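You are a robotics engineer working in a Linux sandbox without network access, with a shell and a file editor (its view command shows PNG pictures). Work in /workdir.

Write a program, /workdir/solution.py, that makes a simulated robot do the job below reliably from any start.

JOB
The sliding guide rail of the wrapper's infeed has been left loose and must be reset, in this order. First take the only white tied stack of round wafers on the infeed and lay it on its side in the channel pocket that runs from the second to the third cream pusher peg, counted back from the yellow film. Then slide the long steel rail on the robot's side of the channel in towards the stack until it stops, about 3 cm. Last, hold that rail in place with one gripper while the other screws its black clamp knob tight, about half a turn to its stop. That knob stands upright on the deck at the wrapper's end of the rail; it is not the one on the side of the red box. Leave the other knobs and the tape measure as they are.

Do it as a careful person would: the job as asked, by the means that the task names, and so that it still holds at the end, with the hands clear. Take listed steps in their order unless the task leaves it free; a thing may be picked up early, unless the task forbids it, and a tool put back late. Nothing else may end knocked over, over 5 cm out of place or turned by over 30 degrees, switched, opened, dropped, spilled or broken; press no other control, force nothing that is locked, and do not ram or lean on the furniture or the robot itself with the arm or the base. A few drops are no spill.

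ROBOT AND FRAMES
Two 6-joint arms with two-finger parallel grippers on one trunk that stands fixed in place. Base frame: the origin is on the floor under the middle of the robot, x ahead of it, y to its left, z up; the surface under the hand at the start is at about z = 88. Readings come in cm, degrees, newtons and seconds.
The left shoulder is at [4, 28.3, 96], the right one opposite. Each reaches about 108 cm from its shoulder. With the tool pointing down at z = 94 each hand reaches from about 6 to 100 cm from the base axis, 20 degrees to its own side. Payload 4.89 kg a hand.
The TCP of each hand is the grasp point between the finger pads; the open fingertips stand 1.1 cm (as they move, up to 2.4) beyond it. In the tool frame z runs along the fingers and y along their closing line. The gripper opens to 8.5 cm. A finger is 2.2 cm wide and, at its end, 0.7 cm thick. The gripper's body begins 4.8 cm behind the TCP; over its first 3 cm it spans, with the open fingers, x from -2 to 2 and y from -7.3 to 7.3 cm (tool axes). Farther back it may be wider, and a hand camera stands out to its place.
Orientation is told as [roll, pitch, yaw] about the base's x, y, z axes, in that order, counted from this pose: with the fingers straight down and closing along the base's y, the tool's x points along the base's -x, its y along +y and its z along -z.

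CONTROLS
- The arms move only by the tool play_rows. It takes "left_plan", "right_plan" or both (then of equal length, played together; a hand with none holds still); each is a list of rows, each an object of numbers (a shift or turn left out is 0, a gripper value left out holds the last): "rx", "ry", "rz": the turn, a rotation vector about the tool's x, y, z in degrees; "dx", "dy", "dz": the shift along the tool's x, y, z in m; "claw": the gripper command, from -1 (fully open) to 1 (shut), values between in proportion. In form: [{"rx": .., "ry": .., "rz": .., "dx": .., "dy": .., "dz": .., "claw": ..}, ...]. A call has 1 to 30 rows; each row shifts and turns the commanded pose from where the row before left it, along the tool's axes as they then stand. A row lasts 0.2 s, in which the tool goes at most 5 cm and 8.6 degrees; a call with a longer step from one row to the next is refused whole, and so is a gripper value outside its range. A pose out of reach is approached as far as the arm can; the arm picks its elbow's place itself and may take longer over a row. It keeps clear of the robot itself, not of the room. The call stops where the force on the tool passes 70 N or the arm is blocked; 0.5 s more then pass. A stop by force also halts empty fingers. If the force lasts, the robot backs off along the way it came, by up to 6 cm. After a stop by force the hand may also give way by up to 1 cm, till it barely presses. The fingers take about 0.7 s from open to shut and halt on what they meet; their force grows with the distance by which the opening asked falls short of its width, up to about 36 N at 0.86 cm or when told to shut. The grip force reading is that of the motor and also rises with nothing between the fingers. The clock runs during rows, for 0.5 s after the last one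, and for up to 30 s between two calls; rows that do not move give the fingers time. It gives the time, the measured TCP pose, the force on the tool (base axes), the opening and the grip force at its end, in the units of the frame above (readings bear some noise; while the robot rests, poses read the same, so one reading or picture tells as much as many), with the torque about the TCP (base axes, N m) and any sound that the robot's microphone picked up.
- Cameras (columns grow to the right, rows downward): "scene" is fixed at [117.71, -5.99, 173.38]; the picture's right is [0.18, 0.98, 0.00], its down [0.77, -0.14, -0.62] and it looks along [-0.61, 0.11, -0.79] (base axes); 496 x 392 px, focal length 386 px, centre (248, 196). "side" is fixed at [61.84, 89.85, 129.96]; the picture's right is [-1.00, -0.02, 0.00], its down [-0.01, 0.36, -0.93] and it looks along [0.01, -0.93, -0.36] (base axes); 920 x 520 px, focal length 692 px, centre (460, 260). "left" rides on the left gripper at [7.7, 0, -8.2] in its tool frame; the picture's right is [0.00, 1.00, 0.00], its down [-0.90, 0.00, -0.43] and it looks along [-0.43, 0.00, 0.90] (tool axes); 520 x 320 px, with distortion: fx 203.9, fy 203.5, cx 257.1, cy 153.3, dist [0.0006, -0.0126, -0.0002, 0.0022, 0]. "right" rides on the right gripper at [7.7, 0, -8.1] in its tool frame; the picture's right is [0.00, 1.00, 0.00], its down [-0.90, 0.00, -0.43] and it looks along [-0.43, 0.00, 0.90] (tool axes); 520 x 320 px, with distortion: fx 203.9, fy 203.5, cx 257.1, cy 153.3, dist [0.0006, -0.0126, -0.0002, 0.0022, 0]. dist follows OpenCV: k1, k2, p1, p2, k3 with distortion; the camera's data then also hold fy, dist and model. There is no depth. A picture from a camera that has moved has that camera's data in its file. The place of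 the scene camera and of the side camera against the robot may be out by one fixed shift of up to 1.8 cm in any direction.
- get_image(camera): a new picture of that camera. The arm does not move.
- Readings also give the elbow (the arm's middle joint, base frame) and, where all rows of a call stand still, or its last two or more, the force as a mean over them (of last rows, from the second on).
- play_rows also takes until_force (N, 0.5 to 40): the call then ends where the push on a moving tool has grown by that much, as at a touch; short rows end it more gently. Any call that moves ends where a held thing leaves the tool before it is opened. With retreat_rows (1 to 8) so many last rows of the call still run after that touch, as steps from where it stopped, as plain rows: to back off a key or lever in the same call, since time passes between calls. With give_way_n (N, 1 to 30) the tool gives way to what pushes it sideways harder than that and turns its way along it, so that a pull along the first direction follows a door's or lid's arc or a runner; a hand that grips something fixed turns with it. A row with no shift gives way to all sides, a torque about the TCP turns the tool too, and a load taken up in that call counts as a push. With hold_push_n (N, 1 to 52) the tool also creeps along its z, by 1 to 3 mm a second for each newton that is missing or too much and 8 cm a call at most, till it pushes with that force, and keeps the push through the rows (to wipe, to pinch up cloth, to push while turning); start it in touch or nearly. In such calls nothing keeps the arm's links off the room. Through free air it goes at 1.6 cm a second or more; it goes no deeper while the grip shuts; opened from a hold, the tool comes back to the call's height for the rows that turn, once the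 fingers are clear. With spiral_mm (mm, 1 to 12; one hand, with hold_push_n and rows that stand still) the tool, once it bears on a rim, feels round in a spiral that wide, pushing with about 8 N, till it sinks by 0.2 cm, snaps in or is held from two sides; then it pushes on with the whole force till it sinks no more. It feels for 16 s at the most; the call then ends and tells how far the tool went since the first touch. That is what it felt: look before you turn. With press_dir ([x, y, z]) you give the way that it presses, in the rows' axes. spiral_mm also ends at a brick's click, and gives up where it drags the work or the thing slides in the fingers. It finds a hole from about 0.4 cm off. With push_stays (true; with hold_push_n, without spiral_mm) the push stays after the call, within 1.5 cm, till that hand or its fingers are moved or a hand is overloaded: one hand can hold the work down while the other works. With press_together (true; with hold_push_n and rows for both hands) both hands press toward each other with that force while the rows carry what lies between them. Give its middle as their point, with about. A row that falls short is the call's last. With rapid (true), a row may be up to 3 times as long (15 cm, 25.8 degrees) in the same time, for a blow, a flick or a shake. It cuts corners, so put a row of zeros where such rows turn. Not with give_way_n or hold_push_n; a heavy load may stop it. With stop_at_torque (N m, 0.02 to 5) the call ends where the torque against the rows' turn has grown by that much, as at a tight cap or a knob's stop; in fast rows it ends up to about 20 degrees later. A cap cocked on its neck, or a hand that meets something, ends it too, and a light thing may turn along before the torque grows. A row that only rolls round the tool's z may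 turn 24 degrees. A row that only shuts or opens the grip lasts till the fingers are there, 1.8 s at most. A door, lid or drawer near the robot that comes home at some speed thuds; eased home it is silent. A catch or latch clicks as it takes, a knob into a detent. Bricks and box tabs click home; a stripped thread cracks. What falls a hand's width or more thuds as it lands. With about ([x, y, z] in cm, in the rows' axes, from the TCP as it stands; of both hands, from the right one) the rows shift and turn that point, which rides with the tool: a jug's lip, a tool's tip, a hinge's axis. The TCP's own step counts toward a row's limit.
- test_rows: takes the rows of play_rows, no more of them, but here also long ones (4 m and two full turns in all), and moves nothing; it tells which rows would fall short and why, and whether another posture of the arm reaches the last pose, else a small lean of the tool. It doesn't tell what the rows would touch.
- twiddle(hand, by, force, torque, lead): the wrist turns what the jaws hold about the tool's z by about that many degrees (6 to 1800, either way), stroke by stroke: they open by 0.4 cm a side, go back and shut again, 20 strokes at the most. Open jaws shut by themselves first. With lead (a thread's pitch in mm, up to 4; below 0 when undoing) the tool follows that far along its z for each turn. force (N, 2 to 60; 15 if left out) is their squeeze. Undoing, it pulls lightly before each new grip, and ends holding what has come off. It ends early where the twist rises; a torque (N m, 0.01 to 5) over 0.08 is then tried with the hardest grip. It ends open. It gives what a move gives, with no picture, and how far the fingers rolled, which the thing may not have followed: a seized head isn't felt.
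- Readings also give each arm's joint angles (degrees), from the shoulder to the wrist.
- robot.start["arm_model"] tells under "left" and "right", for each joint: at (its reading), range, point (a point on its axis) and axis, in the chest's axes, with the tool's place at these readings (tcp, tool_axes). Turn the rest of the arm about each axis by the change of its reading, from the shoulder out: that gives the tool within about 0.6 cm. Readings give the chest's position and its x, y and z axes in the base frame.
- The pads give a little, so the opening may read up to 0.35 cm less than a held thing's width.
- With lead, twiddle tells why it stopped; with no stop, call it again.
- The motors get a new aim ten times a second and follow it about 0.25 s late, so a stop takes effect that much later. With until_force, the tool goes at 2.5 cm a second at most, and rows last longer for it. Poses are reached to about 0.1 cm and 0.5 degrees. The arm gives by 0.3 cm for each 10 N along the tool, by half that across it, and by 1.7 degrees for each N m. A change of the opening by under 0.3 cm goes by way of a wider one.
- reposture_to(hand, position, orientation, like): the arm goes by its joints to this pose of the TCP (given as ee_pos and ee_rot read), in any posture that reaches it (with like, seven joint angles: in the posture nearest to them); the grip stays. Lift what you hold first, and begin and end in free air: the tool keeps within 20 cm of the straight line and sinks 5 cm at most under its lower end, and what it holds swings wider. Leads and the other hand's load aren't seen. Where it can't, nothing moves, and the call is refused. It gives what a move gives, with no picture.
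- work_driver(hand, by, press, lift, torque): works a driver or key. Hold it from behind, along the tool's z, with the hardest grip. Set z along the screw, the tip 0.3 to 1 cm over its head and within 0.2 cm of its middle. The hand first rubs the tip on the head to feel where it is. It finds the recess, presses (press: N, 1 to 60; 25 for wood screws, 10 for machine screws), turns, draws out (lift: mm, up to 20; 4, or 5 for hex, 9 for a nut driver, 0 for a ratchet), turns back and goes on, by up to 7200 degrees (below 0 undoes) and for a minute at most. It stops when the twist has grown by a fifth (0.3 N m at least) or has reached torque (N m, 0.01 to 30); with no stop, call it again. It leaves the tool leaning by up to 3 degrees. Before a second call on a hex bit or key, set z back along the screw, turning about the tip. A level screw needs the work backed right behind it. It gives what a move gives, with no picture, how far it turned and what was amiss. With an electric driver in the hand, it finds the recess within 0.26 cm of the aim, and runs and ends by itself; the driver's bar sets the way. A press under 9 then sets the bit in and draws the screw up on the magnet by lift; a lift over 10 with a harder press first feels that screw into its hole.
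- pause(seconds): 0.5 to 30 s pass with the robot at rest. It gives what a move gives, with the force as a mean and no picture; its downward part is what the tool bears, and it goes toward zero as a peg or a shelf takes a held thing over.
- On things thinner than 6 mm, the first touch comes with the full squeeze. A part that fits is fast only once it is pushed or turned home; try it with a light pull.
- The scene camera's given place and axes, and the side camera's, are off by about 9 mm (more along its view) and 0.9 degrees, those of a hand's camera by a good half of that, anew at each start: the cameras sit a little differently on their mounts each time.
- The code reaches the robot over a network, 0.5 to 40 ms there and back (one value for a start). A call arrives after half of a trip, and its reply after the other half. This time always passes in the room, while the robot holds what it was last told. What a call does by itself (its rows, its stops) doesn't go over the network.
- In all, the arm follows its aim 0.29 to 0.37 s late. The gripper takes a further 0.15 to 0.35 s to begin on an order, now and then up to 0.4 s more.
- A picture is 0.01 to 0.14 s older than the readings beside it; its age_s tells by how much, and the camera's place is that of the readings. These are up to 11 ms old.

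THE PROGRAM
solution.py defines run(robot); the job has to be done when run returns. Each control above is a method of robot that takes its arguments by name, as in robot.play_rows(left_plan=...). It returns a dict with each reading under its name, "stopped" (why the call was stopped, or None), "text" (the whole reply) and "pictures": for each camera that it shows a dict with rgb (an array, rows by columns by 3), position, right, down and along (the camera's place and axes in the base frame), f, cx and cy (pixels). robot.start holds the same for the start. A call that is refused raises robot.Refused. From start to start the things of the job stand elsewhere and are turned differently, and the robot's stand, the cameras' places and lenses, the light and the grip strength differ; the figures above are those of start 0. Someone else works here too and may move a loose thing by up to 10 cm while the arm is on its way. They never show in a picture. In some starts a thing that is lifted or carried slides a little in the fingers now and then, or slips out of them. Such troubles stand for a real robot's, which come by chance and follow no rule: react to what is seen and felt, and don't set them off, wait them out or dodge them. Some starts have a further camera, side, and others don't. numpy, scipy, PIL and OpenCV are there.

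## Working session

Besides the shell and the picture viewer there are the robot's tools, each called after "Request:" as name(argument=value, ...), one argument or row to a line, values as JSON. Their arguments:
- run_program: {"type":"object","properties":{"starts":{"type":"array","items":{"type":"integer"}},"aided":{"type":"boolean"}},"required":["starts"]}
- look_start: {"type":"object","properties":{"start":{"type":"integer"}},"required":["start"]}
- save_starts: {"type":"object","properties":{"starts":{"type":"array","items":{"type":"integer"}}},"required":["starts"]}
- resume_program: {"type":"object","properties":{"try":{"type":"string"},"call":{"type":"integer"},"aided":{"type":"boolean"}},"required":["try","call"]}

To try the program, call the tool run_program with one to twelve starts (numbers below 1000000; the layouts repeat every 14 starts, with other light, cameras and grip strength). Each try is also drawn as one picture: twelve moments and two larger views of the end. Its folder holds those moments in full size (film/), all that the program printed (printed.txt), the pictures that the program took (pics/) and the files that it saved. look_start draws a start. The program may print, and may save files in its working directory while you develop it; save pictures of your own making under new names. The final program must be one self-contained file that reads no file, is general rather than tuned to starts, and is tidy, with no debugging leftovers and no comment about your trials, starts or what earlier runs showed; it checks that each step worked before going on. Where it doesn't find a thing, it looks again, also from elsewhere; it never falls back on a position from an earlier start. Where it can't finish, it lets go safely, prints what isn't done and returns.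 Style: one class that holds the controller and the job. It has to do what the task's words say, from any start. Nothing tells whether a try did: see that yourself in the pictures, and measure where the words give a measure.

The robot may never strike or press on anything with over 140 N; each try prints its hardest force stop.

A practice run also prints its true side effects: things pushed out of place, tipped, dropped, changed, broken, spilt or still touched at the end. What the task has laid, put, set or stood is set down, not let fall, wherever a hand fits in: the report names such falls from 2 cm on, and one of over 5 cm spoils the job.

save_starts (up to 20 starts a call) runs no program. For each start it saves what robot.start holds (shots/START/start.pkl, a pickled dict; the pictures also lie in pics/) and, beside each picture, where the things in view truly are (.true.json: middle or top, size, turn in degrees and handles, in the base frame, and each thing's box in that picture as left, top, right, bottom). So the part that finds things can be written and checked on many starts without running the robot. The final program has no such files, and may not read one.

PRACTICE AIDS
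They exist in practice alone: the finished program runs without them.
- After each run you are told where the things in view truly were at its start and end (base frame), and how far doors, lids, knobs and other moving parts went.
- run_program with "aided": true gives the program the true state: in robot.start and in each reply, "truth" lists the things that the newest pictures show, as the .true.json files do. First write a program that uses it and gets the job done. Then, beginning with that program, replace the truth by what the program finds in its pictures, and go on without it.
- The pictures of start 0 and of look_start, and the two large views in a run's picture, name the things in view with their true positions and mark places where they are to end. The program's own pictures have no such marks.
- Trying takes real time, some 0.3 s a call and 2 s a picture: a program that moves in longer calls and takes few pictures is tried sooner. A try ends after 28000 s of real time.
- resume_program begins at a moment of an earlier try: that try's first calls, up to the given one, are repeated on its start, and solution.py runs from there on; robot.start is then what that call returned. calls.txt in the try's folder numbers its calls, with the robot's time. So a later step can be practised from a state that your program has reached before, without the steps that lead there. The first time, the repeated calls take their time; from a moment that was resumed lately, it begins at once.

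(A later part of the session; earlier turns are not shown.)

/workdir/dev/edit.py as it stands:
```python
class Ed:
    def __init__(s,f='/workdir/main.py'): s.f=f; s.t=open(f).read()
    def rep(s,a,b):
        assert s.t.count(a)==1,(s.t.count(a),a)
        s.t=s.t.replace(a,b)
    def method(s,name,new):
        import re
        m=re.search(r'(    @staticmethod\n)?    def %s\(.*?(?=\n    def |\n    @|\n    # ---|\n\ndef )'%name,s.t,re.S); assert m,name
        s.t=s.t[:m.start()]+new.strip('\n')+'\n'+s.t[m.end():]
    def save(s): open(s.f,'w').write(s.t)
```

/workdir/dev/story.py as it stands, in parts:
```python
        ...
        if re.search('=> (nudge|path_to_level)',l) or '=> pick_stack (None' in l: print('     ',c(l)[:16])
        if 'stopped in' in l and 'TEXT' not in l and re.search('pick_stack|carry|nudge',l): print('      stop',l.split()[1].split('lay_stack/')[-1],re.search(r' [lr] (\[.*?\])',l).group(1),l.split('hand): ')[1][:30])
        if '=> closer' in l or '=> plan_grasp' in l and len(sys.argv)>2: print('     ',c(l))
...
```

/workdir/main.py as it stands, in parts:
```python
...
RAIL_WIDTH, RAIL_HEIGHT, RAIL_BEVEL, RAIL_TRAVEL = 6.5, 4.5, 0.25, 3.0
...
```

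```bash
cd /workdir && grep "carry_stack/move \|set_down/feel/move \|pick_stack/grip\|=> pick_stack\|=> plan_grasp" runs/020_start120/log.txt | sed -E 's/lay_stack\///; s/array//g' | cut -c1-170 | head -32; echo; grep "carry_stack/move \|set_down/.*move \|pick_stack/grip\|=> pick_stack\|=> plan_grasp\|approach/feel/move " runs/020_start123/log.txt | sed -E 's/lay_stack\///; s/array//g' | cut -c1-190 | head -26
```

```text
   => plan_grasp (([-0. ,  0.2, -0.6]), ([ 18.,   0., -70.]), 8.5) (1.9s)
   => plan_grasp (([-0. ,  0.2, -0.6]), ([ 18.,   0., -70.]), 8.5) (2.1s)
  56.0 pick_stack/grip {} l [76.52, 32.78, 100.45] [17.9, 0.0, -69.5] F[-0.6, 1.1, -0.4] T[-0.01, 0.02, -0.02] w8.51 g0.1  
  64.7 pick_stack/grip {} l [78.96, 33.7, 92.28] [18.3, -0.1, -70.0] F[0.2, 0.7, 0.0] T[0.04, -0.01, -0.03] w7.40 g44.2  
   => pick_stack (([ -0.9 ,  33.75,   3.7 , -70.  ,   0.  ]), 'TRUE', (([-0.77, 33.6 ,  3.7 ]), -71.0, 0)) (4.8s)
  66.3 carry_stack/move {} l [78.84, 33.59, 96.89] [18.3, -0.1, -70.0] F[-0.7, 0.0, -0.8] T[-0.03, 0.03, -0.02] w7.40 g44.0  
  67.5 carry_stack/move {} l [76.87, 33.72, 96.85] [21.1, 0.0, -89.9] F[0.8, 0.3, -0.9] T[-0.03, 0.03, -0.01] w7.40 g42.9  
  73.1 carry_stack/move {} l [76.83, -8.93, 97.0] [21.2, -0.1, -90.1] F[-0.9, -0.7, 2.1] T[0.04, 0.1, 0.01] w7.32 g41.3  
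  74.3 carry_stack/move {} l [78.68, -9.01, 96.99] [19.6, 0.0, -90.3] F[-13.4, 1.6, 2.2] T[0.09, 0.87, 0.0] w7.32 g41.7  
  75.4 set_down/feel/move {'until_force': 5.0} l [78.67, -9.03, 96.97] [19.5, 0.1, -90.2] F[-0.8, 0.6, 1.0] T[0.0, 0.07, -0.02] w7.32 g42.2 stopped in row 3 (left hand): 
   => plan_grasp (([-0.74,  0.  , -2.33]), ([  0., -20.,   0.]), 8.5) (1.9s)
   => plan_grasp (([-0.74,  0.  , -2.33]), ([  0., -20.,   0.]), 8.5) (2.1s)
 109.6 pick_stack/grip {} r [76.9, -7.71, 101.96] [0.1, -19.9, 0.4] F[-0.2, 0.9, 1.1] T[-0.02, 0.03, 0.01] w8.54 g0.0  
 117.6 pick_stack/grip {} r [79.81, -7.93, 94.35] [-0.4, -20.5, 0.4] F[-0.1, 0.2, 5.9] T[-0.22, 0.05, -0.05] w7.38 g41.7  
   => pick_stack (([ -0.07,  -7.89,   3.58,   0.  , -90.  ]), 'TRUE', (([-0.24, -8.3 ,  3.9 ]), -73.0, 81)) (4.8s)
 118.8 carry_stack/move {} r [79.8, -7.92, 96.97] [0.0, -20.4, 0.3] F[0.5, -0.2, -0.5] T[-0.01, -0.01, 0.01] w7.38 g42.1  
 120.1 carry_stack/move {} r [78.68, -5.86, 96.97] [0.0, -20.4, 0.3] F[-0.6, -0.4, -0.9] T[0.01, -0.02, -0.01] w7.38 g42.4  
 123.3 carry_stack/move {} r [78.47, -7.8, 96.4] [8.2, 32.1, -89.7] F[-0.4, -0.7, 3.2] T[-0.03, 0.1, 0.01] w7.46 g39.8  
 124.3 set_down/feel/move {'until_force': 5.0} r [78.46, -7.71, 96.37] [8.1, 32.0, -89.8] F[0.7, 0.6, 0.5] T[0.01, 0.06, 0.01] w7.46 g39.9 stopped in row 3 (right hand): 
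   => plan_grasp (([-0.74,  0.  , -2.33]), ([  0., -20.,   0.]), 8.5) (2.0s)
   => plan_grasp (([-0.74,  0.  , -2.33]), ([  0., -20.,   0.]), 8.5) (2.0s)
 156.9 pick_stack/grip {} r [76.58, -6.44, 101.3] [0.0, -19.6, 0.4] F[-0.2, 1.0, 1.1] T[-0.02, 0.0, 0.04] w8.55 g0.1  
 165.8 pick_stack/grip {} r [79.44, -6.41, 93.53] [0.4, -20.1, -0.2] F[0.7, -1.1, 2.1] T[0.08, 0.0, 0.02] w7.40 g43.5  
   => pick_stack (([ -0.47,  -6.38,   3.02,   0.  , -90.  ]), 'TRUE', (([-1.44, -6.4 ,  3.9 ]), 169.0, 81)) (4.7s)
 167.0 carry_stack/move {} r [79.41, -6.39, 96.35] [0.2, -20.1, -0.1] F[1.0, 0.3, -0.2] T[-0.02, 0.02, 0.01] w7.40 g43.2  
 167.8 carry_stack/move {} r [78.71, -5.88, 96.45] [0.2, -20.1, -0.1] F[-0.2, 0.5, -0.6] T[0.0, 0.01, -0.01] w7.40 g43.7  
 171.0 carry_stack/move {} r [78.57, -7.71, 95.62] [7.6, 32.3, -89.8] F[0.2, 0.5, -0.4] T[-0.02, -0.02, -0.01] w7.40 g43.7  
 173.1 set_down/feel/move {'until_force': 5.0} r [78.5, -7.68, 93.06] [7.6, 32.3, -89.7] F[-0.6, 0.6, 0.6] T[0.05, -0.06, -0.01] w7.40 g43.6 stopped in row 8 (right hand)
   => plan_grasp (([ 1. ,  0. , -0.9]), ([-21.  ,   0.  ,  81.75]), 8.5) (2.3s)
   => plan_grasp (([ 0. ,  0. , -0.9]), ([-21.,   0.,  81.]), 8.5) (2.0s)
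 206.4 pick_stack/grip {} r [76.08, -7.61, 100.42] [-20.9, 0.0, 81.5] F[-0.2, 0.8, -0.6] T[0.01, 0.01, 0.0] w8.52 g0.1  
 214.3 pick_stack/grip {} r [79.35, -7.03, 92.57] [-21.4, -0.1, 81.5] F[-1.2, 0.1, 0.2] T[-0.02, 0.01, 0.02] w7.43 g43.8  

   => plan_grasp (([-2. , -0. , -0.5]), ([-12.  ,  -0.  ,  80.25]), 7.9) (1.8s)
   => plan_grasp (([ 0. , -0.1, -0.3]), ([ 0.  ,  0.  , 81.25]), 7.9) (2.0s)
  54.1 pick_stack/grip {} l [71.78, 35.92, 100.45] [-12.1, 0.2, 80.4] F[-1.1, -0.3, -0.5] T[-0.02, -0.01, 0.01] w7.93 g0.0  
  58.0 pick_stack/approach/feel/move {'until_force': 5.0} l [73.38, 33.62, 94.95] [0.1, -0.3, 81.0] F[0.3, -0.3, 0.5] T[0.01, 0.0, -0.04] w7.93 g0.1  
  60.9 pick_stack/approach/feel/move {'until_force': 5.0} l [73.39, 33.62, 92.08] [0.0, 0.2, 81.5] F[0.5, -0.2, -0.2] T[-0.01, 0.02, 0.0] w7.93 g0.2  
  62.9 pick_stack/grip {} l [73.39, 33.62, 92.1] [-0.1, 0.2, 81.5] F[0.4, 0.0, 3.3] T[-0.01, -0.03, -0.01] w7.37 g26.6  
   => pick_stack (([-1.6 , 33.68,  3.7 , 81.25,  0.  ]), 'TRUE', (([-1.5, 33.7,  3.7]), -99.0, 0)) (4.6s)
  64.7 carry_stack/move {} l [73.34, 33.68, 96.79] [-0.1, 0.2, 81.5] F[0.9, 0.8, 0.2] T[0.01, 0.01, -0.03] w6.26 g0.0  
  65.7 set_down/shift/move {} l [73.32, 33.63, 97.75] [-0.2, 0.1, 81.5] F[-0.1, -1.0, 11.5] T[0.06, 0.02, 0.0] w0.00 g17.0 stopped in row 3 (left hand): the held thing left the tool; the com
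  71.3 set_down/release/draw_back/shift/move {} l [73.38, 33.69, 105.27] [0.0, 0.2, 81.5] F[0.0, 0.4, 0.1] T[-0.03, -0.02, -0.01] w8.52 g0.1  
   => plan_grasp (([-1. , -0. , -0.3]), ([ 0. ,  0. , 76.5]), 7.9) (2.1s)
   => plan_grasp (([-1. , -0. , -0.3]), ([ 0.,  0., 77.]), 7.9) (2.2s)
 101.0 pick_stack/grip {} l [73.33, 34.31, 100.55] [0.1, 0.0, 76.4] F[-1.5, -0.9, 0.0] T[-0.02, -0.01, 0.02] w7.91 g0.0  
 104.4 pick_stack/approach/feel/move {'until_force': 5.0} l [73.41, 34.32, 95.01] [0.1, 0.0, 77.3] F[-0.1, 0.5, 0.0] T[0.0, 0.02, 0.03] w7.91 g0.1  
 107.6 pick_stack/approach/feel/move {'until_force': 5.0} l [73.41, 34.3, 92.01] [0.1, 0.0, 77.3] F[-0.2, 0.0, 0.6] T[0.0, -0.01, 0.0] w7.91 g0.1  
 109.6 pick_stack/grip {} l [73.4, 34.29, 92.02] [0.0, -0.1, 77.3] F[0.4, 0.5, 0.2] T[0.0, -0.01, -0.03] w7.34 g27.0  
   => pick_stack (([-1.72, 33.35,  3.7 , 77.  ,  0.  ]), 'TRUE', (([-1.6, 33.4,  3.7]), -103.0, 0)) (5.1s)
 111.4 carry_stack/move {} l [73.32, 34.32, 96.68] [0.0, -0.1, 77.3] F[-0.1, -0.2, -0.7] T[-0.01, 0.0, -0.01] w7.34 g26.1  
 112.9 carry_stack/move {} l [71.94, 34.36, 96.68] [-21.2, 0.0, 90.0] F[0.2, -0.7, -0.5] T[0.01, 0.0, 0.02] w7.34 g26.6  
 117.5 carry_stack/move {} l [72.05, -2.88, 96.63] [-20.9, -0.2, 90.1] F[0.0, 0.5, -0.3] T[-0.1, -0.05, -0.05] w0.01 g22.3 stopped in row 21 (left hand): the held thing left the tool; the co
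 120.1 set_down/shift/move {} l [72.14, -2.7, 100.54] [-20.9, -0.3, 90.1] F[0.4, -0.2, -0.3] T[-0.02, -0.01, -0.04] w0.01 g21.9  
 123.9 set_down/release/draw_back/shift/move {} l [69.24, -2.62, 108.08] [-20.9, -0.3, 90.1] F[-0.2, 0.7, 0.1] T[-0.01, 0.01, 0.0] w8.52 g0.1  
   => plan_grasp (([ 0.,  0., -1.]), ([ 21.  ,   0.  , -90.75]), 8.5) (1.7s)
   => plan_grasp (([-0.,  0., -1.]), ([ 21.  ,   0.  , -90.25]), 8.5) (1.8s)
 158.2 pick_stack/grip {} l [71.5, 3.93, 100.5] [21.1, 0.1, -90.7] F[0.6, -0.5, 0.4] T[0.03, 0.03, -0.02] w8.52 g0.1  
 161.9 pick_stack/approach/feel/move {'until_force': 5.0} l [73.44, 3.9, 95.52] [21.1, 0.1, -90.2] F[0.4, -0.1, -0.2] T[0.01, 0.01, 0.02] w8.52 g0.2  
```

```bash
cd /workdir && python - <<'E'
import sys; sys.path.insert(0,'dev')
from edit import Ed
e=Ed()
e.rep("edge > self.rail_edge + RAIL_TRAVEL - 0.33","edge > self.rail_edge + RAIL_TRAVEL - 0.6")
e.save()
E
cp main.py solution.py; cp main.py dev/main_021.py; python -c "import solution"; awk 'length>120' solution.py; python -m pyflakes solution.py 2>&1 | head; grep -n "truth\|open(\|pickle\|print(" solution.py; wc -l solution.py
```

```text
python3.13: No module named pyflakes
861:            print('Stopped: %s.' % trouble)
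865:            print('Stopped: %s.' % trouble)
867:        print('Not done: %s.' % ', '.join(to_do) if to_do else 'Done.')
871 solution.py
```

Request:
run_program(
  starts=[124,125,126,127,128,129,130,131,132,133,134,135],
)

```text
start 124: the program ran to its end; ended at 201 s after 144 calls; force stops 0; side effects: none; picture: runs/021_start124/film.png
truly, at the start (base frame, cm): fanned tied wafer stack middle [73.2, 19.4, 91.7], turned 99.0 degrees; head feed pocket top [75.0, -18.7, 88.0], turned -90.0 degrees; sliding guide rail middle [64.7, 31.3, 90.3], slid to 3.0 (shut 0.0, open 3.0); head clamp knob middle [57.8, -45.0, 90.6], turned to 170.0 degrees (shut 0.0, open 180.0); tape measure middle [35.6, 24.4, 91.3], turned -94.0 degrees; chain pusher middle [75.0, -29.5, 88.2], slid to -0.0 (shut -10.4, open 0.4); chain pusher middle [75.0, 13.5, 88.2], slid to -0.0 (shut -10.4, open 0.4)
truly, at the end (base frame, cm): fanned tied wafer stack middle [75.0, -18.7, 91.6], turned 90.0 degrees; head feed pocket top [75.0, -18.7, 88.0], turned -90.0 degrees; sliding guide rail middle [67.7, 31.3, 90.3], slid to 0.0 (shut 0.0, open 3.0); head clamp knob middle [57.8, -45.0, 90.6], turned to -0.0 degrees (shut 0.0, open 180.0); tape measure middle [35.6, 24.4, 91.3], turned -94.0 degrees; chain pusher middle [75.0, -29.5, 88.2], slid to -0.0 (shut -10.4, open 0.4); chain pusher middle [75.0, 35.0, 88.2], slid to -0.0 (shut -10.4, open 0.4); chain pusher middle [75.0, -51.0, 88.2], slid to -0.0 (shut -10.4, open 0.4); chain pusher middle [75.0, 13.5, 88.2], slid to -0.0 (shut -10.4, open 0.4); heater switch middle [40.0, -71.0, 94.1], turned to 60.0 degrees (shut 0.0, open 60.0); start button middle [31.0, -70.0, 93.7], slid to -0.0 (shut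 0.0, open 0.5); former width knob middle [63.7, -70.0, 94.0], turned to 0.0 degrees (shut 0.0, open 270.0); chain carrier middle [75.4, 23.2, 79.4], slid to 0.0 (shut -100.8, open 110.4); chain carrier middle [75.4, -29.5, 79.4], slid to 0.0 (shut -153.4, open 57.8); chain carrier middle [75.4, 35.0, 79.4], slid to 0.0 (shut -89.0, open 122.3); chain pusher middle [75.0, 23.2, 78.2], slid to -0.0 (shut -0.4, open 10.4)
truly, parts that move: sliding guide rail slides from 0 (shut) to 30 (open) mm: 30 at the start, -0 to 30 on the way, 0 at the end; head clamp knob turns from 0 (shut) to 180 (open) degrees: 170 at the start, -0 to 170 on the way, -0 at the end; chain pusher slides from -104 (shut) to 4 (open) mm: -0 at the start, -0 to -0 on the way, -0 at the end; chain carrier slides from -1008 (shut) to 1104 (open) mm: 0 at the start, 0 to 0 on the way, 0 at the end; chain carrier slides from -1223 (shut) to 890 (open) mm: 0 at the start, 0 to 0 on the way, 0 at the end; chain pusher slides from -4 (shut) to 104 (open) mm: -0 at the start, -0 to -0 on the way, -0 at the end; chain carrier slides from -1320 (shut) to 793 (open) mm: 0 at the start, 0 to 0 on the way, 0 at the end; chain carrier slides from -890 (shut) to 1223 (open) mm: 0 at the start, 0 to 0 on the way, 0 at the end
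Done.

start 125: the program ran to its end; ended at 203 s after 144 calls; force stops 0; side effects: none; picture: runs/021_start125/film.png
truly, at the start (base frame, cm): fanned tied wafer stack middle [75.0, 29.6, 91.6], turned -90.0 degrees; head feed pocket top [75.0, -18.7, 88.0], turned -90.0 degrees; sliding guide rail middle [64.7, 31.3, 90.3], slid to 3.0 (shut 0.0, open 3.0); head clamp knob middle [57.8, -45.0, 90.6], turned to 170.0 degrees (shut 0.0, open 180.0); tape measure middle [31.8, 24.4, 91.3], turned -92.0 degrees; chain pusher middle [75.0, -29.4, 88.2], slid to -0.0 (shut -10.4, open 0.4)
truly, at the end (base frame, cm): fanned tied wafer stack middle [75.0, -18.4, 91.6], turned -89.0 degrees; head feed pocket top [75.0, -18.7, 88.0], turned -90.0 degrees; sliding guide rail middle [67.7, 31.3, 90.3], slid to 0.0 (shut 0.0, open 3.0); head clamp knob middle [57.8, -45.0, 90.6], turned to 0.0 degrees (shut 0.0, open 180.0); tape measure middle [31.8, 24.4, 91.3], turned -92.0 degrees; chain pusher middle [75.0, -29.4, 88.2], slid to -0.0 (shut -10.4, open 0.4); chain pusher middle [75.0, 35.1, 88.2], slid to -0.0 (shut -10.4, open 0.4); chain pusher middle [75.0, -50.9, 88.2], slid to -0.0 (shut -10.4, open 0.4); heater switch middle [40.1, -71.0, 94.1], turned to 60.0 degrees (shut 0.0, open 60.0); chain pusher middle [75.0, 13.6, 88.2], slid to -0.0 (shut -10.4, open 0.4); start button middle [31.0, -70.0, 93.7], slid to -0.0 (shut 0.0, open 0.5); former width knob middle [63.7, -70.0, 94.0], turned to 0.0 degrees (shut 0.0, open 270.0); chain carrier middle [75.5, 35.1, 79.4], slid to 0.0 (shut -89.0, open 122.3); chain carrier middle [75.5, 13.6, 79.4], slid to 0.0 (shut -110.4, open 100.8); former cheek middle [70.5, -69.3, 92.4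], slid to 0.0 (shut 0.0, open 1.2); chain carrier middle [75.5, 44.7, 79.4], slid to 0.0 (shut -79.3, open 132.0)
truly, parts that move: sliding guide rail slides from 0 (shut) to 30 (open) mm: 30 at the start, 0 to 30 on the way, 0 at the end; head clamp knob turns from 0 (shut) to 180 (open) degrees: 170 at the start, -0 to 170 on the way, 0 at the end; chain pusher slides from -104 (shut) to 4 (open) mm: -0 at the start, -0 to -0 on the way, -0 at the end; chain carrier slides from -1320 (shut) to 793 (open) mm: 0 at the start, 0 to 0 on the way, 0 at the end; chain carrier slides from -1008 (shut) to 1104 (open) mm: 0 at the start, 0 to 0 on the way, 0 at the end; chain carrier slides from -1223 (shut) to 890 (open) mm: 0 at the start, 0 to 0 on the way, 0 at the end; chain carrier slides from -793 (shut) to 1320 (open) mm: 0 at the start, 0 to 0 on the way, 0 at the end; chain carrier slides from -1438 (shut) to 675 (open) mm: 0 at the start, 0 to 0 on the way, 0 at the end
Done.

start 126: the program ran to its end; ended at 203 s after 144 calls; force stops 0; side effects: none; picture: runs/021_start126/film.png
truly, at the start (base frame, cm): fanned tied wafer stack middle [80.0, 39.6, 91.6], turned -90.0 degrees; head feed pocket top [80.0, -8.7, 88.0], turned -90.0 degrees; sliding guide rail middle [69.7, 41.2, 90.3], slid to 3.0 (shut 0.0, open 3.0); head clamp knob middle [62.8, -35.0, 90.6], turned to 170.0 degrees (shut 0.0, open 180.0); tape measure middle [47.0, 17.6, 91.3], turned -90.0 degrees; chain pusher middle [80.0, -19.5, 88.2], slid to -0.0 (shut -10.4, open 0.4); chain pusher middle [80.0, 23.5, 88.2], slid to -0.0 (shut -10.4, open 0.4)
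truly, at the end (base frame, cm): fanned tied wafer stack middle [80.1, -8.6, 91.6], turned -90.0 degrees; head feed pocket top [80.0, -8.7, 88.0], turned -90.0 degrees; sliding guide rail middle [72.7, 41.2, 90.3], slid to -0.0 (shut 0.0, open 3.0); head clamp knob middle [62.8, -35.0, 90.6], turned to -0.0 degrees (shut 0.0, open 180.0); tape measure middle [47.0, 17.6, 91.3], turned -90.0 degrees; chain pusher middle [80.0, -19.5, 88.2], slid to -0.0 (shut -10.4, open 0.4); chain pusher middle [80.0, 45.0, 88.2], slid to -0.0 (shut -10.4, open 0.4); chain pusher middle [80.0, 23.5, 88.2], slid to -0.0 (shut -10.4, open 0.4); chain pusher middle [80.0, -41.0, 88.2], slid to -0.0 (shut -10.4, open 0.4); heater switch middle [45.0, -61.0, 94.1], turned to 60.0 degrees (shut 0.0, open 60.0); start button middle [36.0, -60.0, 93.7], slid to -0.0 (shut 0.0, open 0.5); former width knob middle [68.6, -60.0, 94.0], turned to 0.0 degrees (shut 0.0, open 270.0); chain carrier middle [80.5, 45.0, 79.4], slid to 0.0 (shut -89.0, open 122.3); chain carrier middle [80.5, 23.5, 79.4], slid to 0.0 (shut -110.4, open 100.8); former cheek middle [75.4, -59.3, 92.4], slid to 0.0 (shut 0.0, open 1.2); chain carrier middle [80.5, 54.6, 79.4], slid to 0.0 (shut -79.3, open 132.0)
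truly, parts that move: sliding guide rail slides from 0 (shut) to 30 (open) mm: 30 at the start, 0 to 30 on the way, -0 at the end; head clamp knob turns from 0 (shut) to 180 (open) degrees: 170 at the start, -0 to 170 on the way, -0 at the end; chain pusher slides from -104 (shut) to 4 (open) mm: -0 at the start, -0 to -0 on the way, -0 at the end; former cheek slides from 0 (shut) to 12 (open) mm: 0 at the start, 0 to 0 on the way, 0 at the end; former width knob turns from 0 (shut) to 270 (open) degrees: 0 at the start, 0 to 0 on the way, 0 at the end; unwind roller turns from 0 (shut) to 360 (open) degrees: -0.1 at the start, -0.1 to -0.1 on the way, -0.1 at the end; heater switch turns from 0 (shut) to 60 (open) degrees: 60 at the start, 60 to 60 on the way, 60 at the end; start button slides from 0 (shut) to 5 (open) mm: -0 at the start, -0 to -0 on the way, -0 at the end
Done.

start 127: the program ran to its end; ended at 198 s after 144 calls; force stops 0; side effects: none; picture: runs/021_start127/film.png
truly, at the start (base frame, cm): fanned tied wafer stack middle [83.4, 36.8, 91.8], turned -134.0 degrees; head feed pocket top [85.0, -8.7, 88.0], turned -90.0 degrees; sliding guide rail middle [74.7, 41.3, 90.3], slid to 3.0 (shut 0.0, open 3.0); head clamp knob middle [67.8, -35.0, 90.6], turned to 170.0 degrees (shut 0.0, open 180.0)
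truly, at the end (base frame, cm): fanned tied wafer stack middle [85.0, -8.8, 91.6], turned -90.0 degrees; head feed pocket top [85.0, -8.7, 88.0], turned -90.0 degrees; sliding guide rail middle [77.7, 41.3, 90.3], slid to 0.0 (shut 0.0, open 3.0); head clamp knob middle [67.8, -35.0, 90.6], turned to -0.0 degrees (shut 0.0, open 180.0); tape measure middle [70.0, 35.0, 91.3], turned -92.0 degrees; chain pusher middle [85.0, 45.1, 88.2], slid to -0.0 (shut -10.4, open 0.4); chain pusher middle [85.0, -19.4, 88.2], slid to -0.0 (shut -10.4, open 0.4); chain pusher middle [85.0, -40.9, 88.2], slid to -0.0 (shut -10.4, open 0.4); chain pusher middle [85.0, 23.6, 88.2], slid to -0.0 (shut -10.4, open 0.4); heater switch middle [50.1, -61.0, 94.1], turned to 60.0 degrees (shut 0.0, open 60.0); start button middle [41.0, -60.0, 93.7], slid to -0.0 (shut 0.0, open 0.5); former width knob middle [73.7, -60.0, 94.0], turned to 0.0 degrees (shut 0.0, open 270.0); chain carrier middle [85.4, 23.6, 79.4], slid to 0.0 (shut -110.4, open 100.8); former cheek middle [80.4, -59.3, 92.4], slid to 0.0 (shut 0.0, open 1.2); chain pusher middle [85.0, 2.1, 88.2], slid to -0.0 (shut -10.4, open 0.4)
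truly, parts that move: sliding guide rail slides from 0 (shut) to 30 (open) mm: 30 at the start, -0 to 30 on the way, 0 at the end; head clamp knob turns from 0 (shut) to 180 (open) degrees: 170 at the start, -0 to 170 on the way, -0 at the end; chain pusher slides from -104 (shut) to 4 (open) mm: -0 at the start, -0 to -0 on the way, -0 at the end; former cheek slides from 0 (shut) to 12 (open) mm: 0 at the start, 0 to 0 on the way, 0 at the end; former width knob turns from 0 (shut) to 270 (open) degrees: 0 at the start, 0 to 0 on the way, 0 at the end; unwind roller turns from 0 (shut) to 360 (open) degrees: -0.1 at the start, -0.1 to -0.1 on the way, -0.1 at the end; heater switch turns from 0 (shut) to 60 (open) degrees: 60 at the start, 60 to 60 on the way, 60 at the end; start button slides from 0 (shut) to 5 (open) mm: -0 at the start, -0 to -0 on the way, -0 at the end
Done.

start 128: the program ran to its end; ended at 210 s after 152 calls; force stops 0; side effects: none; picture: runs/021_start128/film.png
truly, at the start (base frame, cm): fanned tied wafer stack middle [84.6, 35.9, 91.7], turned -4.0 degrees; head feed pocket top [85.0, -13.7, 88.0], turned -90.0 degrees; sliding guide rail middle [74.7, 36.2, 90.3], slid to 3.0 (shut 0.0, open 3.0); head clamp knob middle [67.8, -40.0, 90.6], turned to 170.0 degrees (shut 0.0, open 180.0); tape measure middle [52.0, 26.5, 91.3], turned -90.0 degrees; chain pusher middle [85.0, -24.5, 88.2], slid to -0.0 (shut -10.4, open 0.4); chain pusher middle [85.0, 18.5, 88.2], slid to -0.0 (shut -10.4, open 0.4)
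truly, at the end (base frame, cm): fanned tied wafer stack middle [85.0, -13.8, 91.6], turned -90.0 degrees; head feed pocket top [85.0, -13.7, 88.0], turned -90.0 degrees; sliding guide rail middle [77.7, 36.2, 90.3], slid to 0.0 (shut 0.0, open 3.0); head clamp knob middle [67.8, -40.0, 90.6], turned to -0.0 degrees (shut 0.0, open 180.0); tape measure middle [52.0, 26.5, 91.3], turned -90.0 degrees; chain pusher middle [85.0, -24.5, 88.2], slid to -0.0 (shut -10.4, open 0.4); chain pusher middle [85.0, 40.0, 88.2], slid to 0.0 (shut -10.4, open 0.4); chain pusher middle [85.0, -46.0, 88.2], slid to -0.0 (shut -10.4, open 0.4); chain pusher middle [85.0, 18.5, 88.2], slid to -0.0 (shut -10.4, open 0.4); heater switch middle [50.0, -66.0, 94.1], turned to 60.0 degrees (shut 0.0, open 60.0); start button middle [41.0, -65.0, 93.7], slid to -0.0 (shut 0.0, open 0.5); former width knob middle [73.6, -65.0, 94.0], turned to 0.0 degrees (shut 0.0, open 270.0); chain carrier middle [85.5, 28.1, 79.4], slid to 0.0 (shut -100.8, open 110.4); chain carrier middle [85.5, 18.5, 79.4], slid to 0.0 (shut -110.4, open 100.8); former cheek middle [80.4, -64.3, 92.4], slid to 0.0 (shut 0.0, open 1.2); chain carrier middle [85.5, 49.6, 79.4], slid to 0.0 (shut -79.3, open 132.0)
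truly, parts that move: sliding guide rail slides from 0 (shut) to 30 (open) mm: 30 at the start, -0 to 30 on the way, 0 at the end; head clamp knob turns from 0 (shut) to 180 (open) degrees: 170 at the start, -0 to 170 on the way, -0 at the end; chain pusher slides from -104 (shut) to 4 (open) mm: -0 at the start, -0 to -0 on the way, -0 at the end; former cheek slides from 0 (shut) to 12 (open) mm: 0 at the start, 0 to 0 on the way, 0 at the end; former width knob turns from 0 (shut) to 270 (open) degrees: 0 at the start, 0 to 0 on the way, 0 at the end; unwind roller turns from 0 (shut) to 360 (open) degrees: -0.1 at the start, -0.1 to -0.1 on the way, -0.1 at the end; chain carrier slides from -578 (shut) to 1534 (open) mm: 0 at the start, 0 to 0 on the way, 0 at the end; chain carrier slides from -1438 (shut) to 675 (open) mm: 0 at the start, 0 to 0 on the way, 0 at the end
Done.

start 129: the program ran to its end; ended at 274 s after 198 calls; force stops 0; side effects: none; picture: runs/021_start129/film.png
truly, at the start (base frame, cm): fanned tied wafer stack middle [83.6, 37.8, 91.7], turned 93.0 degrees; head feed pocket top [85.0, -8.7, 88.0], turned -90.0 degrees; sliding guide rail middle [74.7, 41.2, 90.3], slid to 3.0 (shut 0.0, open 3.0); head clamp knob middle [67.8, -35.0, 90.6], turned to 170.0 degrees (shut 0.0, open 180.0); tape measure middle [45.4, 35.0, 91.3], turned -90.0 degrees; chain pusher middle [85.0, -19.5, 88.2], slid to -0.0 (shut -10.4, open 0.4)
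truly, at the end (base frame, cm): fanned tied wafer stack middle [85.0, -9.0, 91.6], turned 90.0 degrees; head feed pocket top [85.0, -8.7, 88.0], turned -90.0 degrees; sliding guide rail middle [77.7, 41.2, 90.3], slid to 0.0 (shut 0.0, open 3.0); head clamp knob middle [67.8, -35.0, 90.6], turned to -0.0 degrees (shut 0.0, open 180.0); tape measure middle [45.4, 35.0, 91.3], turned -90.0 degrees; chain pusher middle [85.0, -19.5, 88.2], slid to -0.0 (shut -10.4, open 0.4); chain pusher middle [85.0, 45.0, 88.2], slid to -0.0 (shut -10.4, open 0.4); chain pusher middle [85.0, -41.0, 88.2], slid to -0.0 (shut -10.4, open 0.4); chain pusher middle [85.0, 23.5, 88.2], slid to -0.0 (shut -10.4, open 0.4); heater switch middle [50.0, -61.0, 94.1], turned to 60.0 degrees (shut 0.0, open 60.0); start button middle [41.0, -60.0, 93.7], slid to -0.0 (shut 0.0, open 0.5); former width knob middle [73.6, -60.0, 94.0], turned to 0.0 degrees (shut 0.0, open 270.0); chain carrier middle [85.5, 45.0, 79.4], slid to 0.0 (shut -89.0, open 122.3); chain carrier middle [85.5, 54.6, 79.4], slid to 0.0 (shut -79.3, open 132.0); former cheek middle [80.4, -59.3, 92.4], slid to 0.0 (shut 0.0, open 1.2); chain pusher middle [85.0, 2.0, 88.2], slid to -0.0 (shut -10.4, open 0.4)
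truly, parts that move: sliding guide rail slides from 0 (shut) to 30 (open) mm: 30 at the start, -0 to 30 on the way, 0 at the end; head clamp knob turns from 0 (shut) to 180 (open) degrees: 170 at the start, -0 to 170 on the way, -0 at the end; chain pusher slides from -104 (shut) to 4 (open) mm: -0 at the start, -0 to -0 on the way, -0 at the end; former cheek slides from 0 (shut) to 12 (open) mm: 0 at the start, 0 to 0 on the way, 0 at the end; former width knob turns from 0 (shut) to 270 (open) degrees: 0 at the start, 0 to 0 on the way, 0 at the end; unwind roller turns from 0 (shut) to 360 (open) degrees: -0.1 at the start, -0.1 to -0.1 on the way, -0.1 at the end; heater switch turns from 0 (shut) to 60 (open) degrees: 60 at the start, 60 to 60 on the way, 60 at the end; start button slides from 0 (shut) to 5 (open) mm: -0 at the start, -0 to -0 on the way, -0 at the end
Done.

start 130: the program ran to its end; ended at 200 s after 144 calls; force stops 0; side effects: none; picture: runs/021_start130/film.png
truly, at the start (base frame, cm): fanned tied wafer stack middle [78.1, 24.0, 91.7], turned 9.0 degrees; head feed pocket top [80.0, -13.7, 88.0], turned -90.0 degrees; sliding guide rail middle [69.7, 36.2, 90.3], slid to 3.0 (shut 0.0, open 3.0); head clamp knob middle [62.8, -40.0, 90.6], turned to 170.0 degrees (shut 0.0, open 180.0); tape measure middle [47.0, 20.7, 91.3], turned -90.0 degrees; chain pusher middle [80.0, -24.5, 88.2], slid to -0.0 (shut -10.4, open 0.4)
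truly, at the end (base frame, cm): fanned tied wafer stack middle [80.0, -13.7, 91.6], turned 90.0 degrees; head feed pocket top [80.0, -13.7, 88.0], turned -90.0 degrees; sliding guide rail middle [72.7, 36.2, 90.3], slid to -0.0 (shut 0.0, open 3.0); head clamp knob middle [62.8, -40.0, 90.6], turned to -0.0 degrees (shut 0.0, open 180.0); tape measure middle [47.0, 20.7, 91.3], turned -90.0 degrees; chain pusher middle [80.0, 40.0, 88.2], slid to -0.0 (shut -10.4, open 0.4); chain pusher middle [80.0, -24.5, 88.2], slid to -0.0 (shut -10.4, open 0.4); chain pusher middle [80.0, 18.5, 88.2], slid to -0.0 (shut -10.4, open 0.4); chain pusher middle [80.0, -46.0, 88.2], slid to -0.0 (shut -10.4, open 0.4); heater switch middle [45.0, -66.0, 94.1], turned to 60.0 degrees (shut 0.0, open 60.0); former width knob middle [68.6, -65.0, 94.0], turned to 0.0 degrees (shut 0.0, open 270.0); chain carrier middle [80.5, 28.1, 79.4], slid to 0.0 (shut -100.8, open 110.4); chain pusher middle [80.0, 28.1, 78.2], slid to -0.0 (shut -0.4, open 10.4); chain carrier middle [80.5, 18.5, 79.4], slid to 0.0 (shut -110.4, open 100.8); chain carrier middle [80.4, -46.0, 79.4], slid to 0.0 (shut -175.0, open 36.3); former cheek middle [75.4, -64.3, 92.4], slid to 0.0 (shut 0.0, open 1.2)
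truly, parts that move: sliding guide rail slides from 0 (shut) to 30 (open) mm: 30 at the start, -0 to 30 on the way, -0 at the end; head clamp knob turns from 0 (shut) to 180 (open) degrees: 170 at the start, -0 to 170 on the way, -0 at the end; chain pusher slides from -104 (shut) to 4 (open) mm: -0 at the start, -0 to -0 on the way, -0 at the end; chain carrier slides from -1320 (shut) to 793 (open) mm: 0 at the start, 0 to 0 on the way, 0 at the end; chain carrier slides from -1008 (shut) to 1104 (open) mm: 0 at the start, 0 to 0 on the way, 0 at the end; chain carrier slides from -1438 (shut) to 675 (open) mm: 0 at the start, 0 to 0 on the way, 0 at the end; chain pusher slides from -4 (shut) to 104 (open) mm: -0 at the start, -0 to -0 on the way, -0 at the end; chain carrier slides from -1104 (shut) to 1008 (open) mm: 0 at the start, 0 to 0 on the way, 0 at the end
Done.

start 131: the program ran to its end; ended at 241 s after 180 calls; force stops 0; side effects: none; picture: runs/021_start131/film.png
truly, at the start (base frame, cm): fanned tied wafer stack middle [79.5, 19.4, 91.7], turned 0.0 degrees; head feed pocket top [80.0, -18.7, 88.0], turned -90.0 degrees; sliding guide rail middle [69.7, 31.2, 90.3], slid to 3.0 (shut 0.0, open 3.0); head clamp knob middle [62.8, -45.0, 90.6], turned to 170.0 degrees (shut 0.0, open 180.0); tape measure middle [47.0, 14.3, 91.3], turned -90.0 degrees; chain pusher middle [80.0, -29.5, 88.2], slid to -0.0 (shut -10.4, open 0.4); heater switch middle [45.0, -71.0, 94.1], turned to 60.0 degrees (shut 0.0, open 60.0); chain pusher middle [80.0, -51.0, 88.2], slid to -0.0 (shut -10.4, open 0.4)
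truly, at the end (base frame, cm): fanned tied wafer stack middle [80.0, -18.7, 91.6], turned 90.0 degrees; head feed pocket top [80.0, -18.7, 88.0], turned -90.0 degrees; sliding guide rail middle [72.7, 31.2, 90.3], slid to -0.0 (shut 0.0, open 3.0); head clamp knob middle [62.8, -45.0, 90.6], turned to -0.0 degrees (shut 0.0, open 180.0); tape measure middle [47.0, 14.3, 91.3], turned -90.0 degrees; chain pusher middle [80.0, 35.0, 88.2], slid to -0.0 (shut -10.4, open 0.4); chain pusher middle [80.0, -29.5, 88.2], slid to -0.0 (shut -10.4, open 0.4); chain pusher middle [80.0, -51.0, 88.2], slid to -0.0 (shut -10.4, open 0.4); chain pusher middle [80.0, 13.5, 88.2], slid to -0.0 (shut -10.4, open 0.4); heater switch middle [45.0, -71.0, 94.1], turned to 60.0 degrees (shut 0.0, open 60.0); start button middle [36.0, -70.0, 93.7], slid to -0.0 (shut 0.0, open 0.5); former width knob middle [68.6, -70.0, 94.0], turned to 0.0 degrees (shut 0.0, open 270.0); wafer crumb middle [82.1, 45.0, 88.1], turned -65.0 degrees; chain carrier middle [80.4, -41.4, 79.4], slid to 0.0 (shut -165.3, open 46.0); chain carrier middle [80.5, 23.1, 79.4], slid to 0.0 (shut -100.8, open 110.4); chain carrier middle [80.4, -51.0, 79.4], slid to 0.0 (shut -175.0, open 36.3)
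truly, parts that move: sliding guide rail slides from 0 (shut) to 30 (open) mm: 30 at the start, -0 to 30 on the way, -0 at the end; head clamp knob turns from 0 (shut) to 180 (open) degrees: 170 at the start, -0 to 170 on the way, -0 at the end; chain pusher slides from -104 (shut) to 4 (open) mm: -0 at the start, -0 to -0 on the way, -0 at the end; heater switch turns from 0 (shut) to 60 (open) degrees: 60 at the start, 60 to 60 on the way, 60 at the end; chain carrier slides from -1320 (shut) to 793 (open) mm: 0 at the start, 0 to 0 on the way, 0 at the end; chain carrier slides from -1008 (shut) to 1104 (open) mm: 0 at the start, 0 to 0 on the way, 0 at the end; chain carrier slides from -1223 (shut) to 890 (open) mm: 0 at the start, 0 to 0 on the way, 0 at the end; chain carrier slides from -1438 (shut) to 675 (open) mm: 0 at the start, 0 to 0 on the way, 0 at the end
Done.

start 132: the program ran to its end; ended at 211 s after 144 calls; force stops 0; side effects: none; picture: runs/021_start132/film.png
truly, at the start (base frame, cm): fanned tied wafer stack middle [80.0, 34.6, 91.6], turned -90.0 degrees; head feed pocket top [80.0, -13.7, 88.0], turned -90.0 degrees; sliding guide rail middle [69.7, 36.3, 90.3], slid to 3.0 (shut 0.0, open 3.0); head clamp knob middle [62.8, -40.0, 90.6], turned to 170.0 degrees (shut 0.0, open 180.0); tape measure middle [35.5, 30.1, 91.3], turned -93.0 degrees
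truly, at the end (base frame, cm): fanned tied wafer stack middle [80.1, -13.8, 91.6], turned -90.0 degrees; head feed pocket top [80.0, -13.7, 88.0], turned -90.0 degrees; sliding guide rail middle [72.7, 36.3, 90.3], slid to 0.0 (shut 0.0, open 3.0); head clamp knob middle [62.8, -40.0, 90.6], turned to -0.0 degrees (shut 0.0, open 180.0); tape measure middle [35.5, 30.1, 91.3], turned -93.0 degrees; chain pusher middle [80.0, -24.5, 88.2], slid to -0.0 (shut -10.4, open 0.4); chain pusher middle [80.0, 40.0, 88.2], slid to -0.0 (shut -10.4, open 0.4); heater switch middle [45.1, -66.0, 94.1], turned to 60.0 degrees (shut 0.0, open 60.0); chain pusher middle [80.0, -46.0, 88.2], slid to -0.0 (shut -10.4, open 0.4); chain pusher middle [80.0, 18.5, 88.2], slid to -0.0 (shut -10.4, open 0.4); start button middle [36.0, -65.0, 93.7], slid to -0.0 (shut 0.0, open 0.5); former width knob middle [68.7, -65.0, 94.0], turned to 0.0 degrees (shut 0.0, open 270.0); wafer crumb middle [82.1, 50.0, 88.1], turned -65.0 degrees; chain carrier middle [80.5, 40.0, 79.4], slid to 0.0 (shut -89.0, open 122.3); former cheek middle [75.4, -64.3, 92.4], slid to 0.0 (shut 0.0, open 1.2); chain carrier middle [80.5, 18.5, 79.4], slid to 0.0 (shut -110.4, open 100.8)
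truly, parts that move: sliding guide rail slides from 0 (shut) to 30 (open) mm: 30 at the start, -0 to 30 on the way, 0 at the end; head clamp knob turns from 0 (shut) to 180 (open) degrees: 170 at the start, -0 to 170 on the way, -0 at the end; chain pusher slides from -104 (shut) to 4 (open) mm: -0 at the start, -0 to -0 on the way, -0 at the end; former cheek slides from 0 (shut) to 12 (open) mm: 0 at the start, 0 to 0 on the way, 0 at the end; former width knob turns from 0 (shut) to 270 (open) degrees: 0 at the start, 0 to 0 on the way, 0 at the end; unwind roller turns from 0 (shut) to 360 (open) degrees: -0.1 at the start, -0.1 to -0.1 on the way, -0.1 at the end; heater switch turns from 0 (shut) to 60 (open) degrees: 60 at the start, 60 to 60 on the way, 60 at the end; start button slides from 0 (shut) to 5 (open) mm: -0 at the start, -0 to -0 on the way, -0 at the end
Done.

start 133: the program ran to its end; ended at 217 s after 152 calls; force stops 0; side effects: none; picture: runs/021_start133/film.png
truly, at the start (base frame, cm): fanned tied wafer stack middle [75.0, 34.6, 91.6], turned -90.0 degrees; head feed pocket top [75.0, -13.7, 88.0], turned -90.0 degrees; sliding guide rail middle [64.7, 36.2, 90.3], slid to 3.0 (shut 0.0, open 3.0); head clamp knob middle [57.8, -40.0, 90.6], turned to 170.0 degrees (shut 0.0, open 180.0); tape measure middle [42.0, 24.3, 91.3], turned -90.0 degrees; chain pusher middle [75.0, 18.5, 88.2], slid to -0.0 (shut -10.4, open 0.4); chain pusher middle [75.0, -24.5, 88.2], slid to -0.0 (shut -10.4, open 0.4); chain pusher middle [75.0, -3.0, 88.2], slid to -0.0 (shut -10.4, open 0.4); chain pusher middle [75.0, 40.0, 88.2], slid to -0.0 (shut -10.4, open 0.4); chain carrier middle [75.5, 18.5, 79.4], slid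 to 0.0 (shut -110.4, open 100.8)
truly, at the end (base frame, cm): fanned tied wafer stack middle [75.0, -13.8, 91.6], turned -90.0 degrees; sliding guide rail middle [67.7, 36.2, 90.3], slid to 0.0 (shut 0.0, open 3.0); head clamp knob middle [57.8, -40.0, 90.6], turned to 0.0 degrees (shut 0.0, open 180.0); tape measure middle [42.0, 24.3, 91.3], turned -90.0 degrees; chain pusher middle [75.0, -24.5, 88.2], slid to -0.0 (shut -10.4, open 0.4); chain pusher middle [75.0, 40.0, 88.2], slid to -0.0 (shut -10.4, open 0.4); chain pusher middle [75.0, -46.0, 88.2], slid to -0.0 (shut -10.4, open 0.4); chain pusher middle [75.0, 18.5, 88.2], slid to -0.0 (shut -10.4, open 0.4); heater switch middle [40.0, -66.0, 94.1], turned to 60.0 degrees (shut 0.0, open 60.0); start button middle [31.0, -65.0, 93.7], slid to -0.0 (shut 0.0, open 0.5); former width knob middle [63.6, -65.0, 94.0], turned to 0.0 degrees (shut 0.0, open 270.0); chain carrier middle [75.5, 28.1, 79.4], slid to 0.0 (shut -100.8, open 110.4); chain carrier middle [75.5, 40.0, 79.4], slid to 0.0 (shut -89.0, open 122.3); chain carrier middle [75.4, -46.0, 79.4], slid to 0.0 (shut -175.0, open 36.3); chain carrier middle [75.5, 18.5, 79.4], slid to 0.0 (shut -110.4, open 100.8); chain carrier middle [75.5, 49.6, 79.4], slid to 0.0 (shut -79.3, open 132.0)
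truly, parts that move: sliding guide rail slides from 0 (shut) to 30 (open) mm: 30 at the start, 0 to 30 on the way, 0 at the end; head clamp knob turns from 0 (shut) to 180 (open) degrees: 170 at the start, -0 to 170 on the way, 0 at the end; chain pusher slides from -104 (shut) to 4 (open) mm: -0 at the start, -0 to -0 on the way, -0 at the end; chain carrier slides from -1104 (shut) to 1008 (open) mm: 0 at the start, 0 to 0 on the way, 0 at the end; chain carrier slides from -1320 (shut) to 793 (open) mm: 0 at the start, 0 to 0 on the way, 0 at the end; chain carrier slides from -1438 (shut) to 675 (open) mm: 0 at the start, 0 to 0 on the way, 0 at the end; chain carrier slides from -1223 (shut) to 890 (open) mm: 0 at the start, 0 to 0 on the way, 0 at the end; chain carrier slides from -1534 (shut) to 578 (open) mm: 0 at the start, 0 to 0 on the way, 0 at the end
Done.

start 134: the program ran to its end; ended at 199 s after 144 calls; force stops 0; side effects: none; picture: runs/021_start134/film.png
truly, at the start (base frame, cm): fanned tied wafer stack middle [79.1, 33.6, 91.7], turned -71.0 degrees; head feed pocket top [80.0, -8.7, 88.0], turned -90.0 degrees; sliding guide rail middle [69.7, 41.2, 90.3], slid to 3.0 (shut 0.0, open 3.0); head clamp knob middle [62.8, -35.0, 90.6], turned to 170.0 degrees (shut 0.0, open 180.0); tape measure middle [41.5, 35.0, 91.3], turned -90.0 degrees; chain pusher middle [80.0, 23.5, 88.2], slid to -0.0 (shut -10.4, open 0.4); chain pusher middle [80.0, 45.0, 88.2], slid to -0.0 (shut -10.4, open 0.4)
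truly, at the end (base frame, cm): fanned tied wafer stack middle [80.0, -8.9, 91.6], turned -90.0 degrees; head feed pocket top [80.0, -8.7, 88.0], turned -90.0 degrees; sliding guide rail middle [72.7, 41.2, 90.3], slid to 0.0 (shut 0.0, open 3.0); head clamp knob middle [62.8, -35.0, 90.6], turned to -0.0 degrees (shut 0.0, open 180.0); tape measure middle [41.5, 35.0, 91.3], turned -90.0 degrees; chain pusher middle [80.0, -19.5, 88.2], slid to -0.0 (shut -10.4, open 0.4); chain pusher middle [80.0, 45.0, 88.2], slid to -0.0 (shut -10.4, open 0.4); chain pusher middle [80.0, -41.0, 88.2], slid to -0.0 (shut -10.4, open 0.4); chain pusher middle [80.0, 23.5, 88.2], slid to -0.0 (shut -10.4, open 0.4); heater switch middle [45.0, -61.0, 94.1], turned to 60.0 degrees (shut 0.0, open 60.0); start button middle [36.0, -60.0, 93.7], slid to -0.0 (shut 0.0, open 0.5); former width knob middle [68.6, -60.0, 94.0], turned to 0.0 degrees (shut 0.0, open 270.0); chain carrier middle [80.4, -31.4, 79.4], slid to 0.0 (shut -165.3, open 46.0); chain carrier middle [80.5, 33.1, 79.4], slid to 0.0 (shut -100.8, open 110.4); chain carrier middle [80.5, 45.0, 79.4], slid to 0.0 (shut -89.0, open 122.3); chain pusher middle [80.0, 33.1, 78.2], slid to -0.0 (shut -0.4, open 10.4)
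truly, parts that move: sliding guide rail slides from 0 (shut) to 30 (open) mm: 30 at the start, 0 to 30 on the way, 0 at the end; head clamp knob turns from 0 (shut) to 180 (open) degrees: 170 at the start, -0 to 170 on the way, -0 at the end; chain pusher slides from -104 (shut) to 4 (open) mm: -0 at the start, -0 to -0 on the way, -0 at the end; chain carrier slides from -1008 (shut) to 1104 (open) mm: 0 at the start, 0 to 0 on the way, 0 at the end; chain carrier slides from -1438 (shut) to 675 (open) mm: 0 at the start, 0 to 0 on the way, 0 at the end; chain pusher slides from -4 (shut) to 104 (open) mm: -0 at the start, -0 to -0 on the way, -0 at the end; chain carrier slides from -1320 (shut) to 793 (open) mm: 0 at the start, 0 to 0 on the way, 0 at the end; chain carrier slides from -1223 (shut) to 890 (open) mm: 0 at the start, 0 to 0 on the way, 0 at the end
Done.

start 135: the program ran to its end; ended at 199 s after 144 calls; force stops 0; side effects: none; picture: runs/021_start135/film.png
truly, at the start (base frame, cm): fanned tied wafer stack middle [78.7, 24.4, 91.7], turned -175.0 degrees; head feed pocket top [80.0, -13.7, 88.0], turned -90.0 degrees; sliding guide rail middle [69.7, 36.2, 90.3], slid to 3.0 (shut 0.0, open 3.0); head clamp knob middle [62.8, -40.0, 90.6], turned to 170.0 degrees (shut 0.0, open 180.0); tape measure middle [47.0, 24.8, 91.3], turned -90.0 degrees; chain pusher middle [80.0, 18.5, 88.2], slid to -0.0 (shut -10.4, open 0.4); chain pusher middle [80.0, -24.5, 88.2], slid to -0.0 (shut -10.4, open 0.4); unwind roller middle [80.0, -65.0, 122.5], turned to -0.1 degrees (shut 0.0, open 360.0); chain pusher middle [80.0, -46.0, 88.2], slid to -0.0 (shut -10.4, open 0.4); heater switch middle [45.0, -66.0, 94.1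], turned to 60.0 degrees (shut 0.0, open 60.0); former width knob middle [68.6, -65.0, 94.0], turned to 0.0 degrees (shut 0.0, open 270.0)
truly, at the end (base frame, cm): fanned tied wafer stack middle [80.0, -13.8, 91.6], turned -90.0 degrees; head feed pocket top [80.0, -13.7, 88.0], turned -90.0 degrees; sliding guide rail middle [72.7, 36.2, 90.3], slid to 0.0 (shut 0.0, open 3.0); head clamp knob middle [62.8, -40.0, 90.6], turned to -0.0 degrees (shut 0.0, open 180.0); tape measure middle [47.0, 24.8, 91.3], turned -90.0 degrees; chain pusher middle [80.0, -24.5, 88.2], slid to -0.0 (shut -10.4, open 0.4); chain pusher middle [80.0, 40.0, 88.2], slid to -0.0 (shut -10.4, open 0.4); chain pusher middle [80.0, -46.0, 88.2], slid to -0.0 (shut -10.4, open 0.4); chain pusher middle [80.0, 18.5, 88.2], slid to -0.0 (shut -10.4, open 0.4); heater switch middle [45.0, -66.0, 94.1], turned to 60.0 degrees (shut 0.0, open 60.0); former width knob middle [68.6, -65.0, 94.0], turned to 0.0 degrees (shut 0.0, open 270.0); start button middle [36.0, -65.0, 93.7], slid to -0.0 (shut 0.0, open 0.5); wafer crumb middle [82.1, 50.0, 88.1], turned -65.0 degrees; chain carrier middle [80.5, 40.0, 79.4], slid to 0.0 (shut -89.0, open 122.3); former cheek middle [75.4, -64.3, 92.4], slid to 0.0 (shut 0.0, open 1.2); chain carrier middle [80.4, -14.9, 79.4], slid to 0.0 (shut -143.8, open 67.5)
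truly, parts that move: sliding guide rail slides from 0 (shut) to 30 (open) mm: 30 at the start, -0 to 30 on the way, 0 at the end; head clamp knob turns from 0 (shut) to 180 (open) degrees: 170 at the start, -0 to 170 on the way, -0 at the end; chain pusher slides from -104 (shut) to 4 (open) mm: -0 at the start, -0 to -0 on the way, -0 at the end; unwind roller turns from 0 (shut) to 360 (open) degrees: -0.1 at the start, -0.1 to -0.1 on the way, -0.1 at the end; heater switch turns from 0 (shut) to 60 (open) degrees: 60 at the start, 60 to 60 on the way, 60 at the end; former width knob turns from 0 (shut) to 270 (open) degrees: 0 at the start, 0 to 0 on the way, 0 at the end; former cheek slides from 0 (shut) to 12 (open) mm: 0 at the start, 0 to 0 on the way, 0 at the end; start button slides from 0 (shut) to 5 (open) mm: -0 at the start, -0 to -0 on the way, -0 at the end
Done.
```

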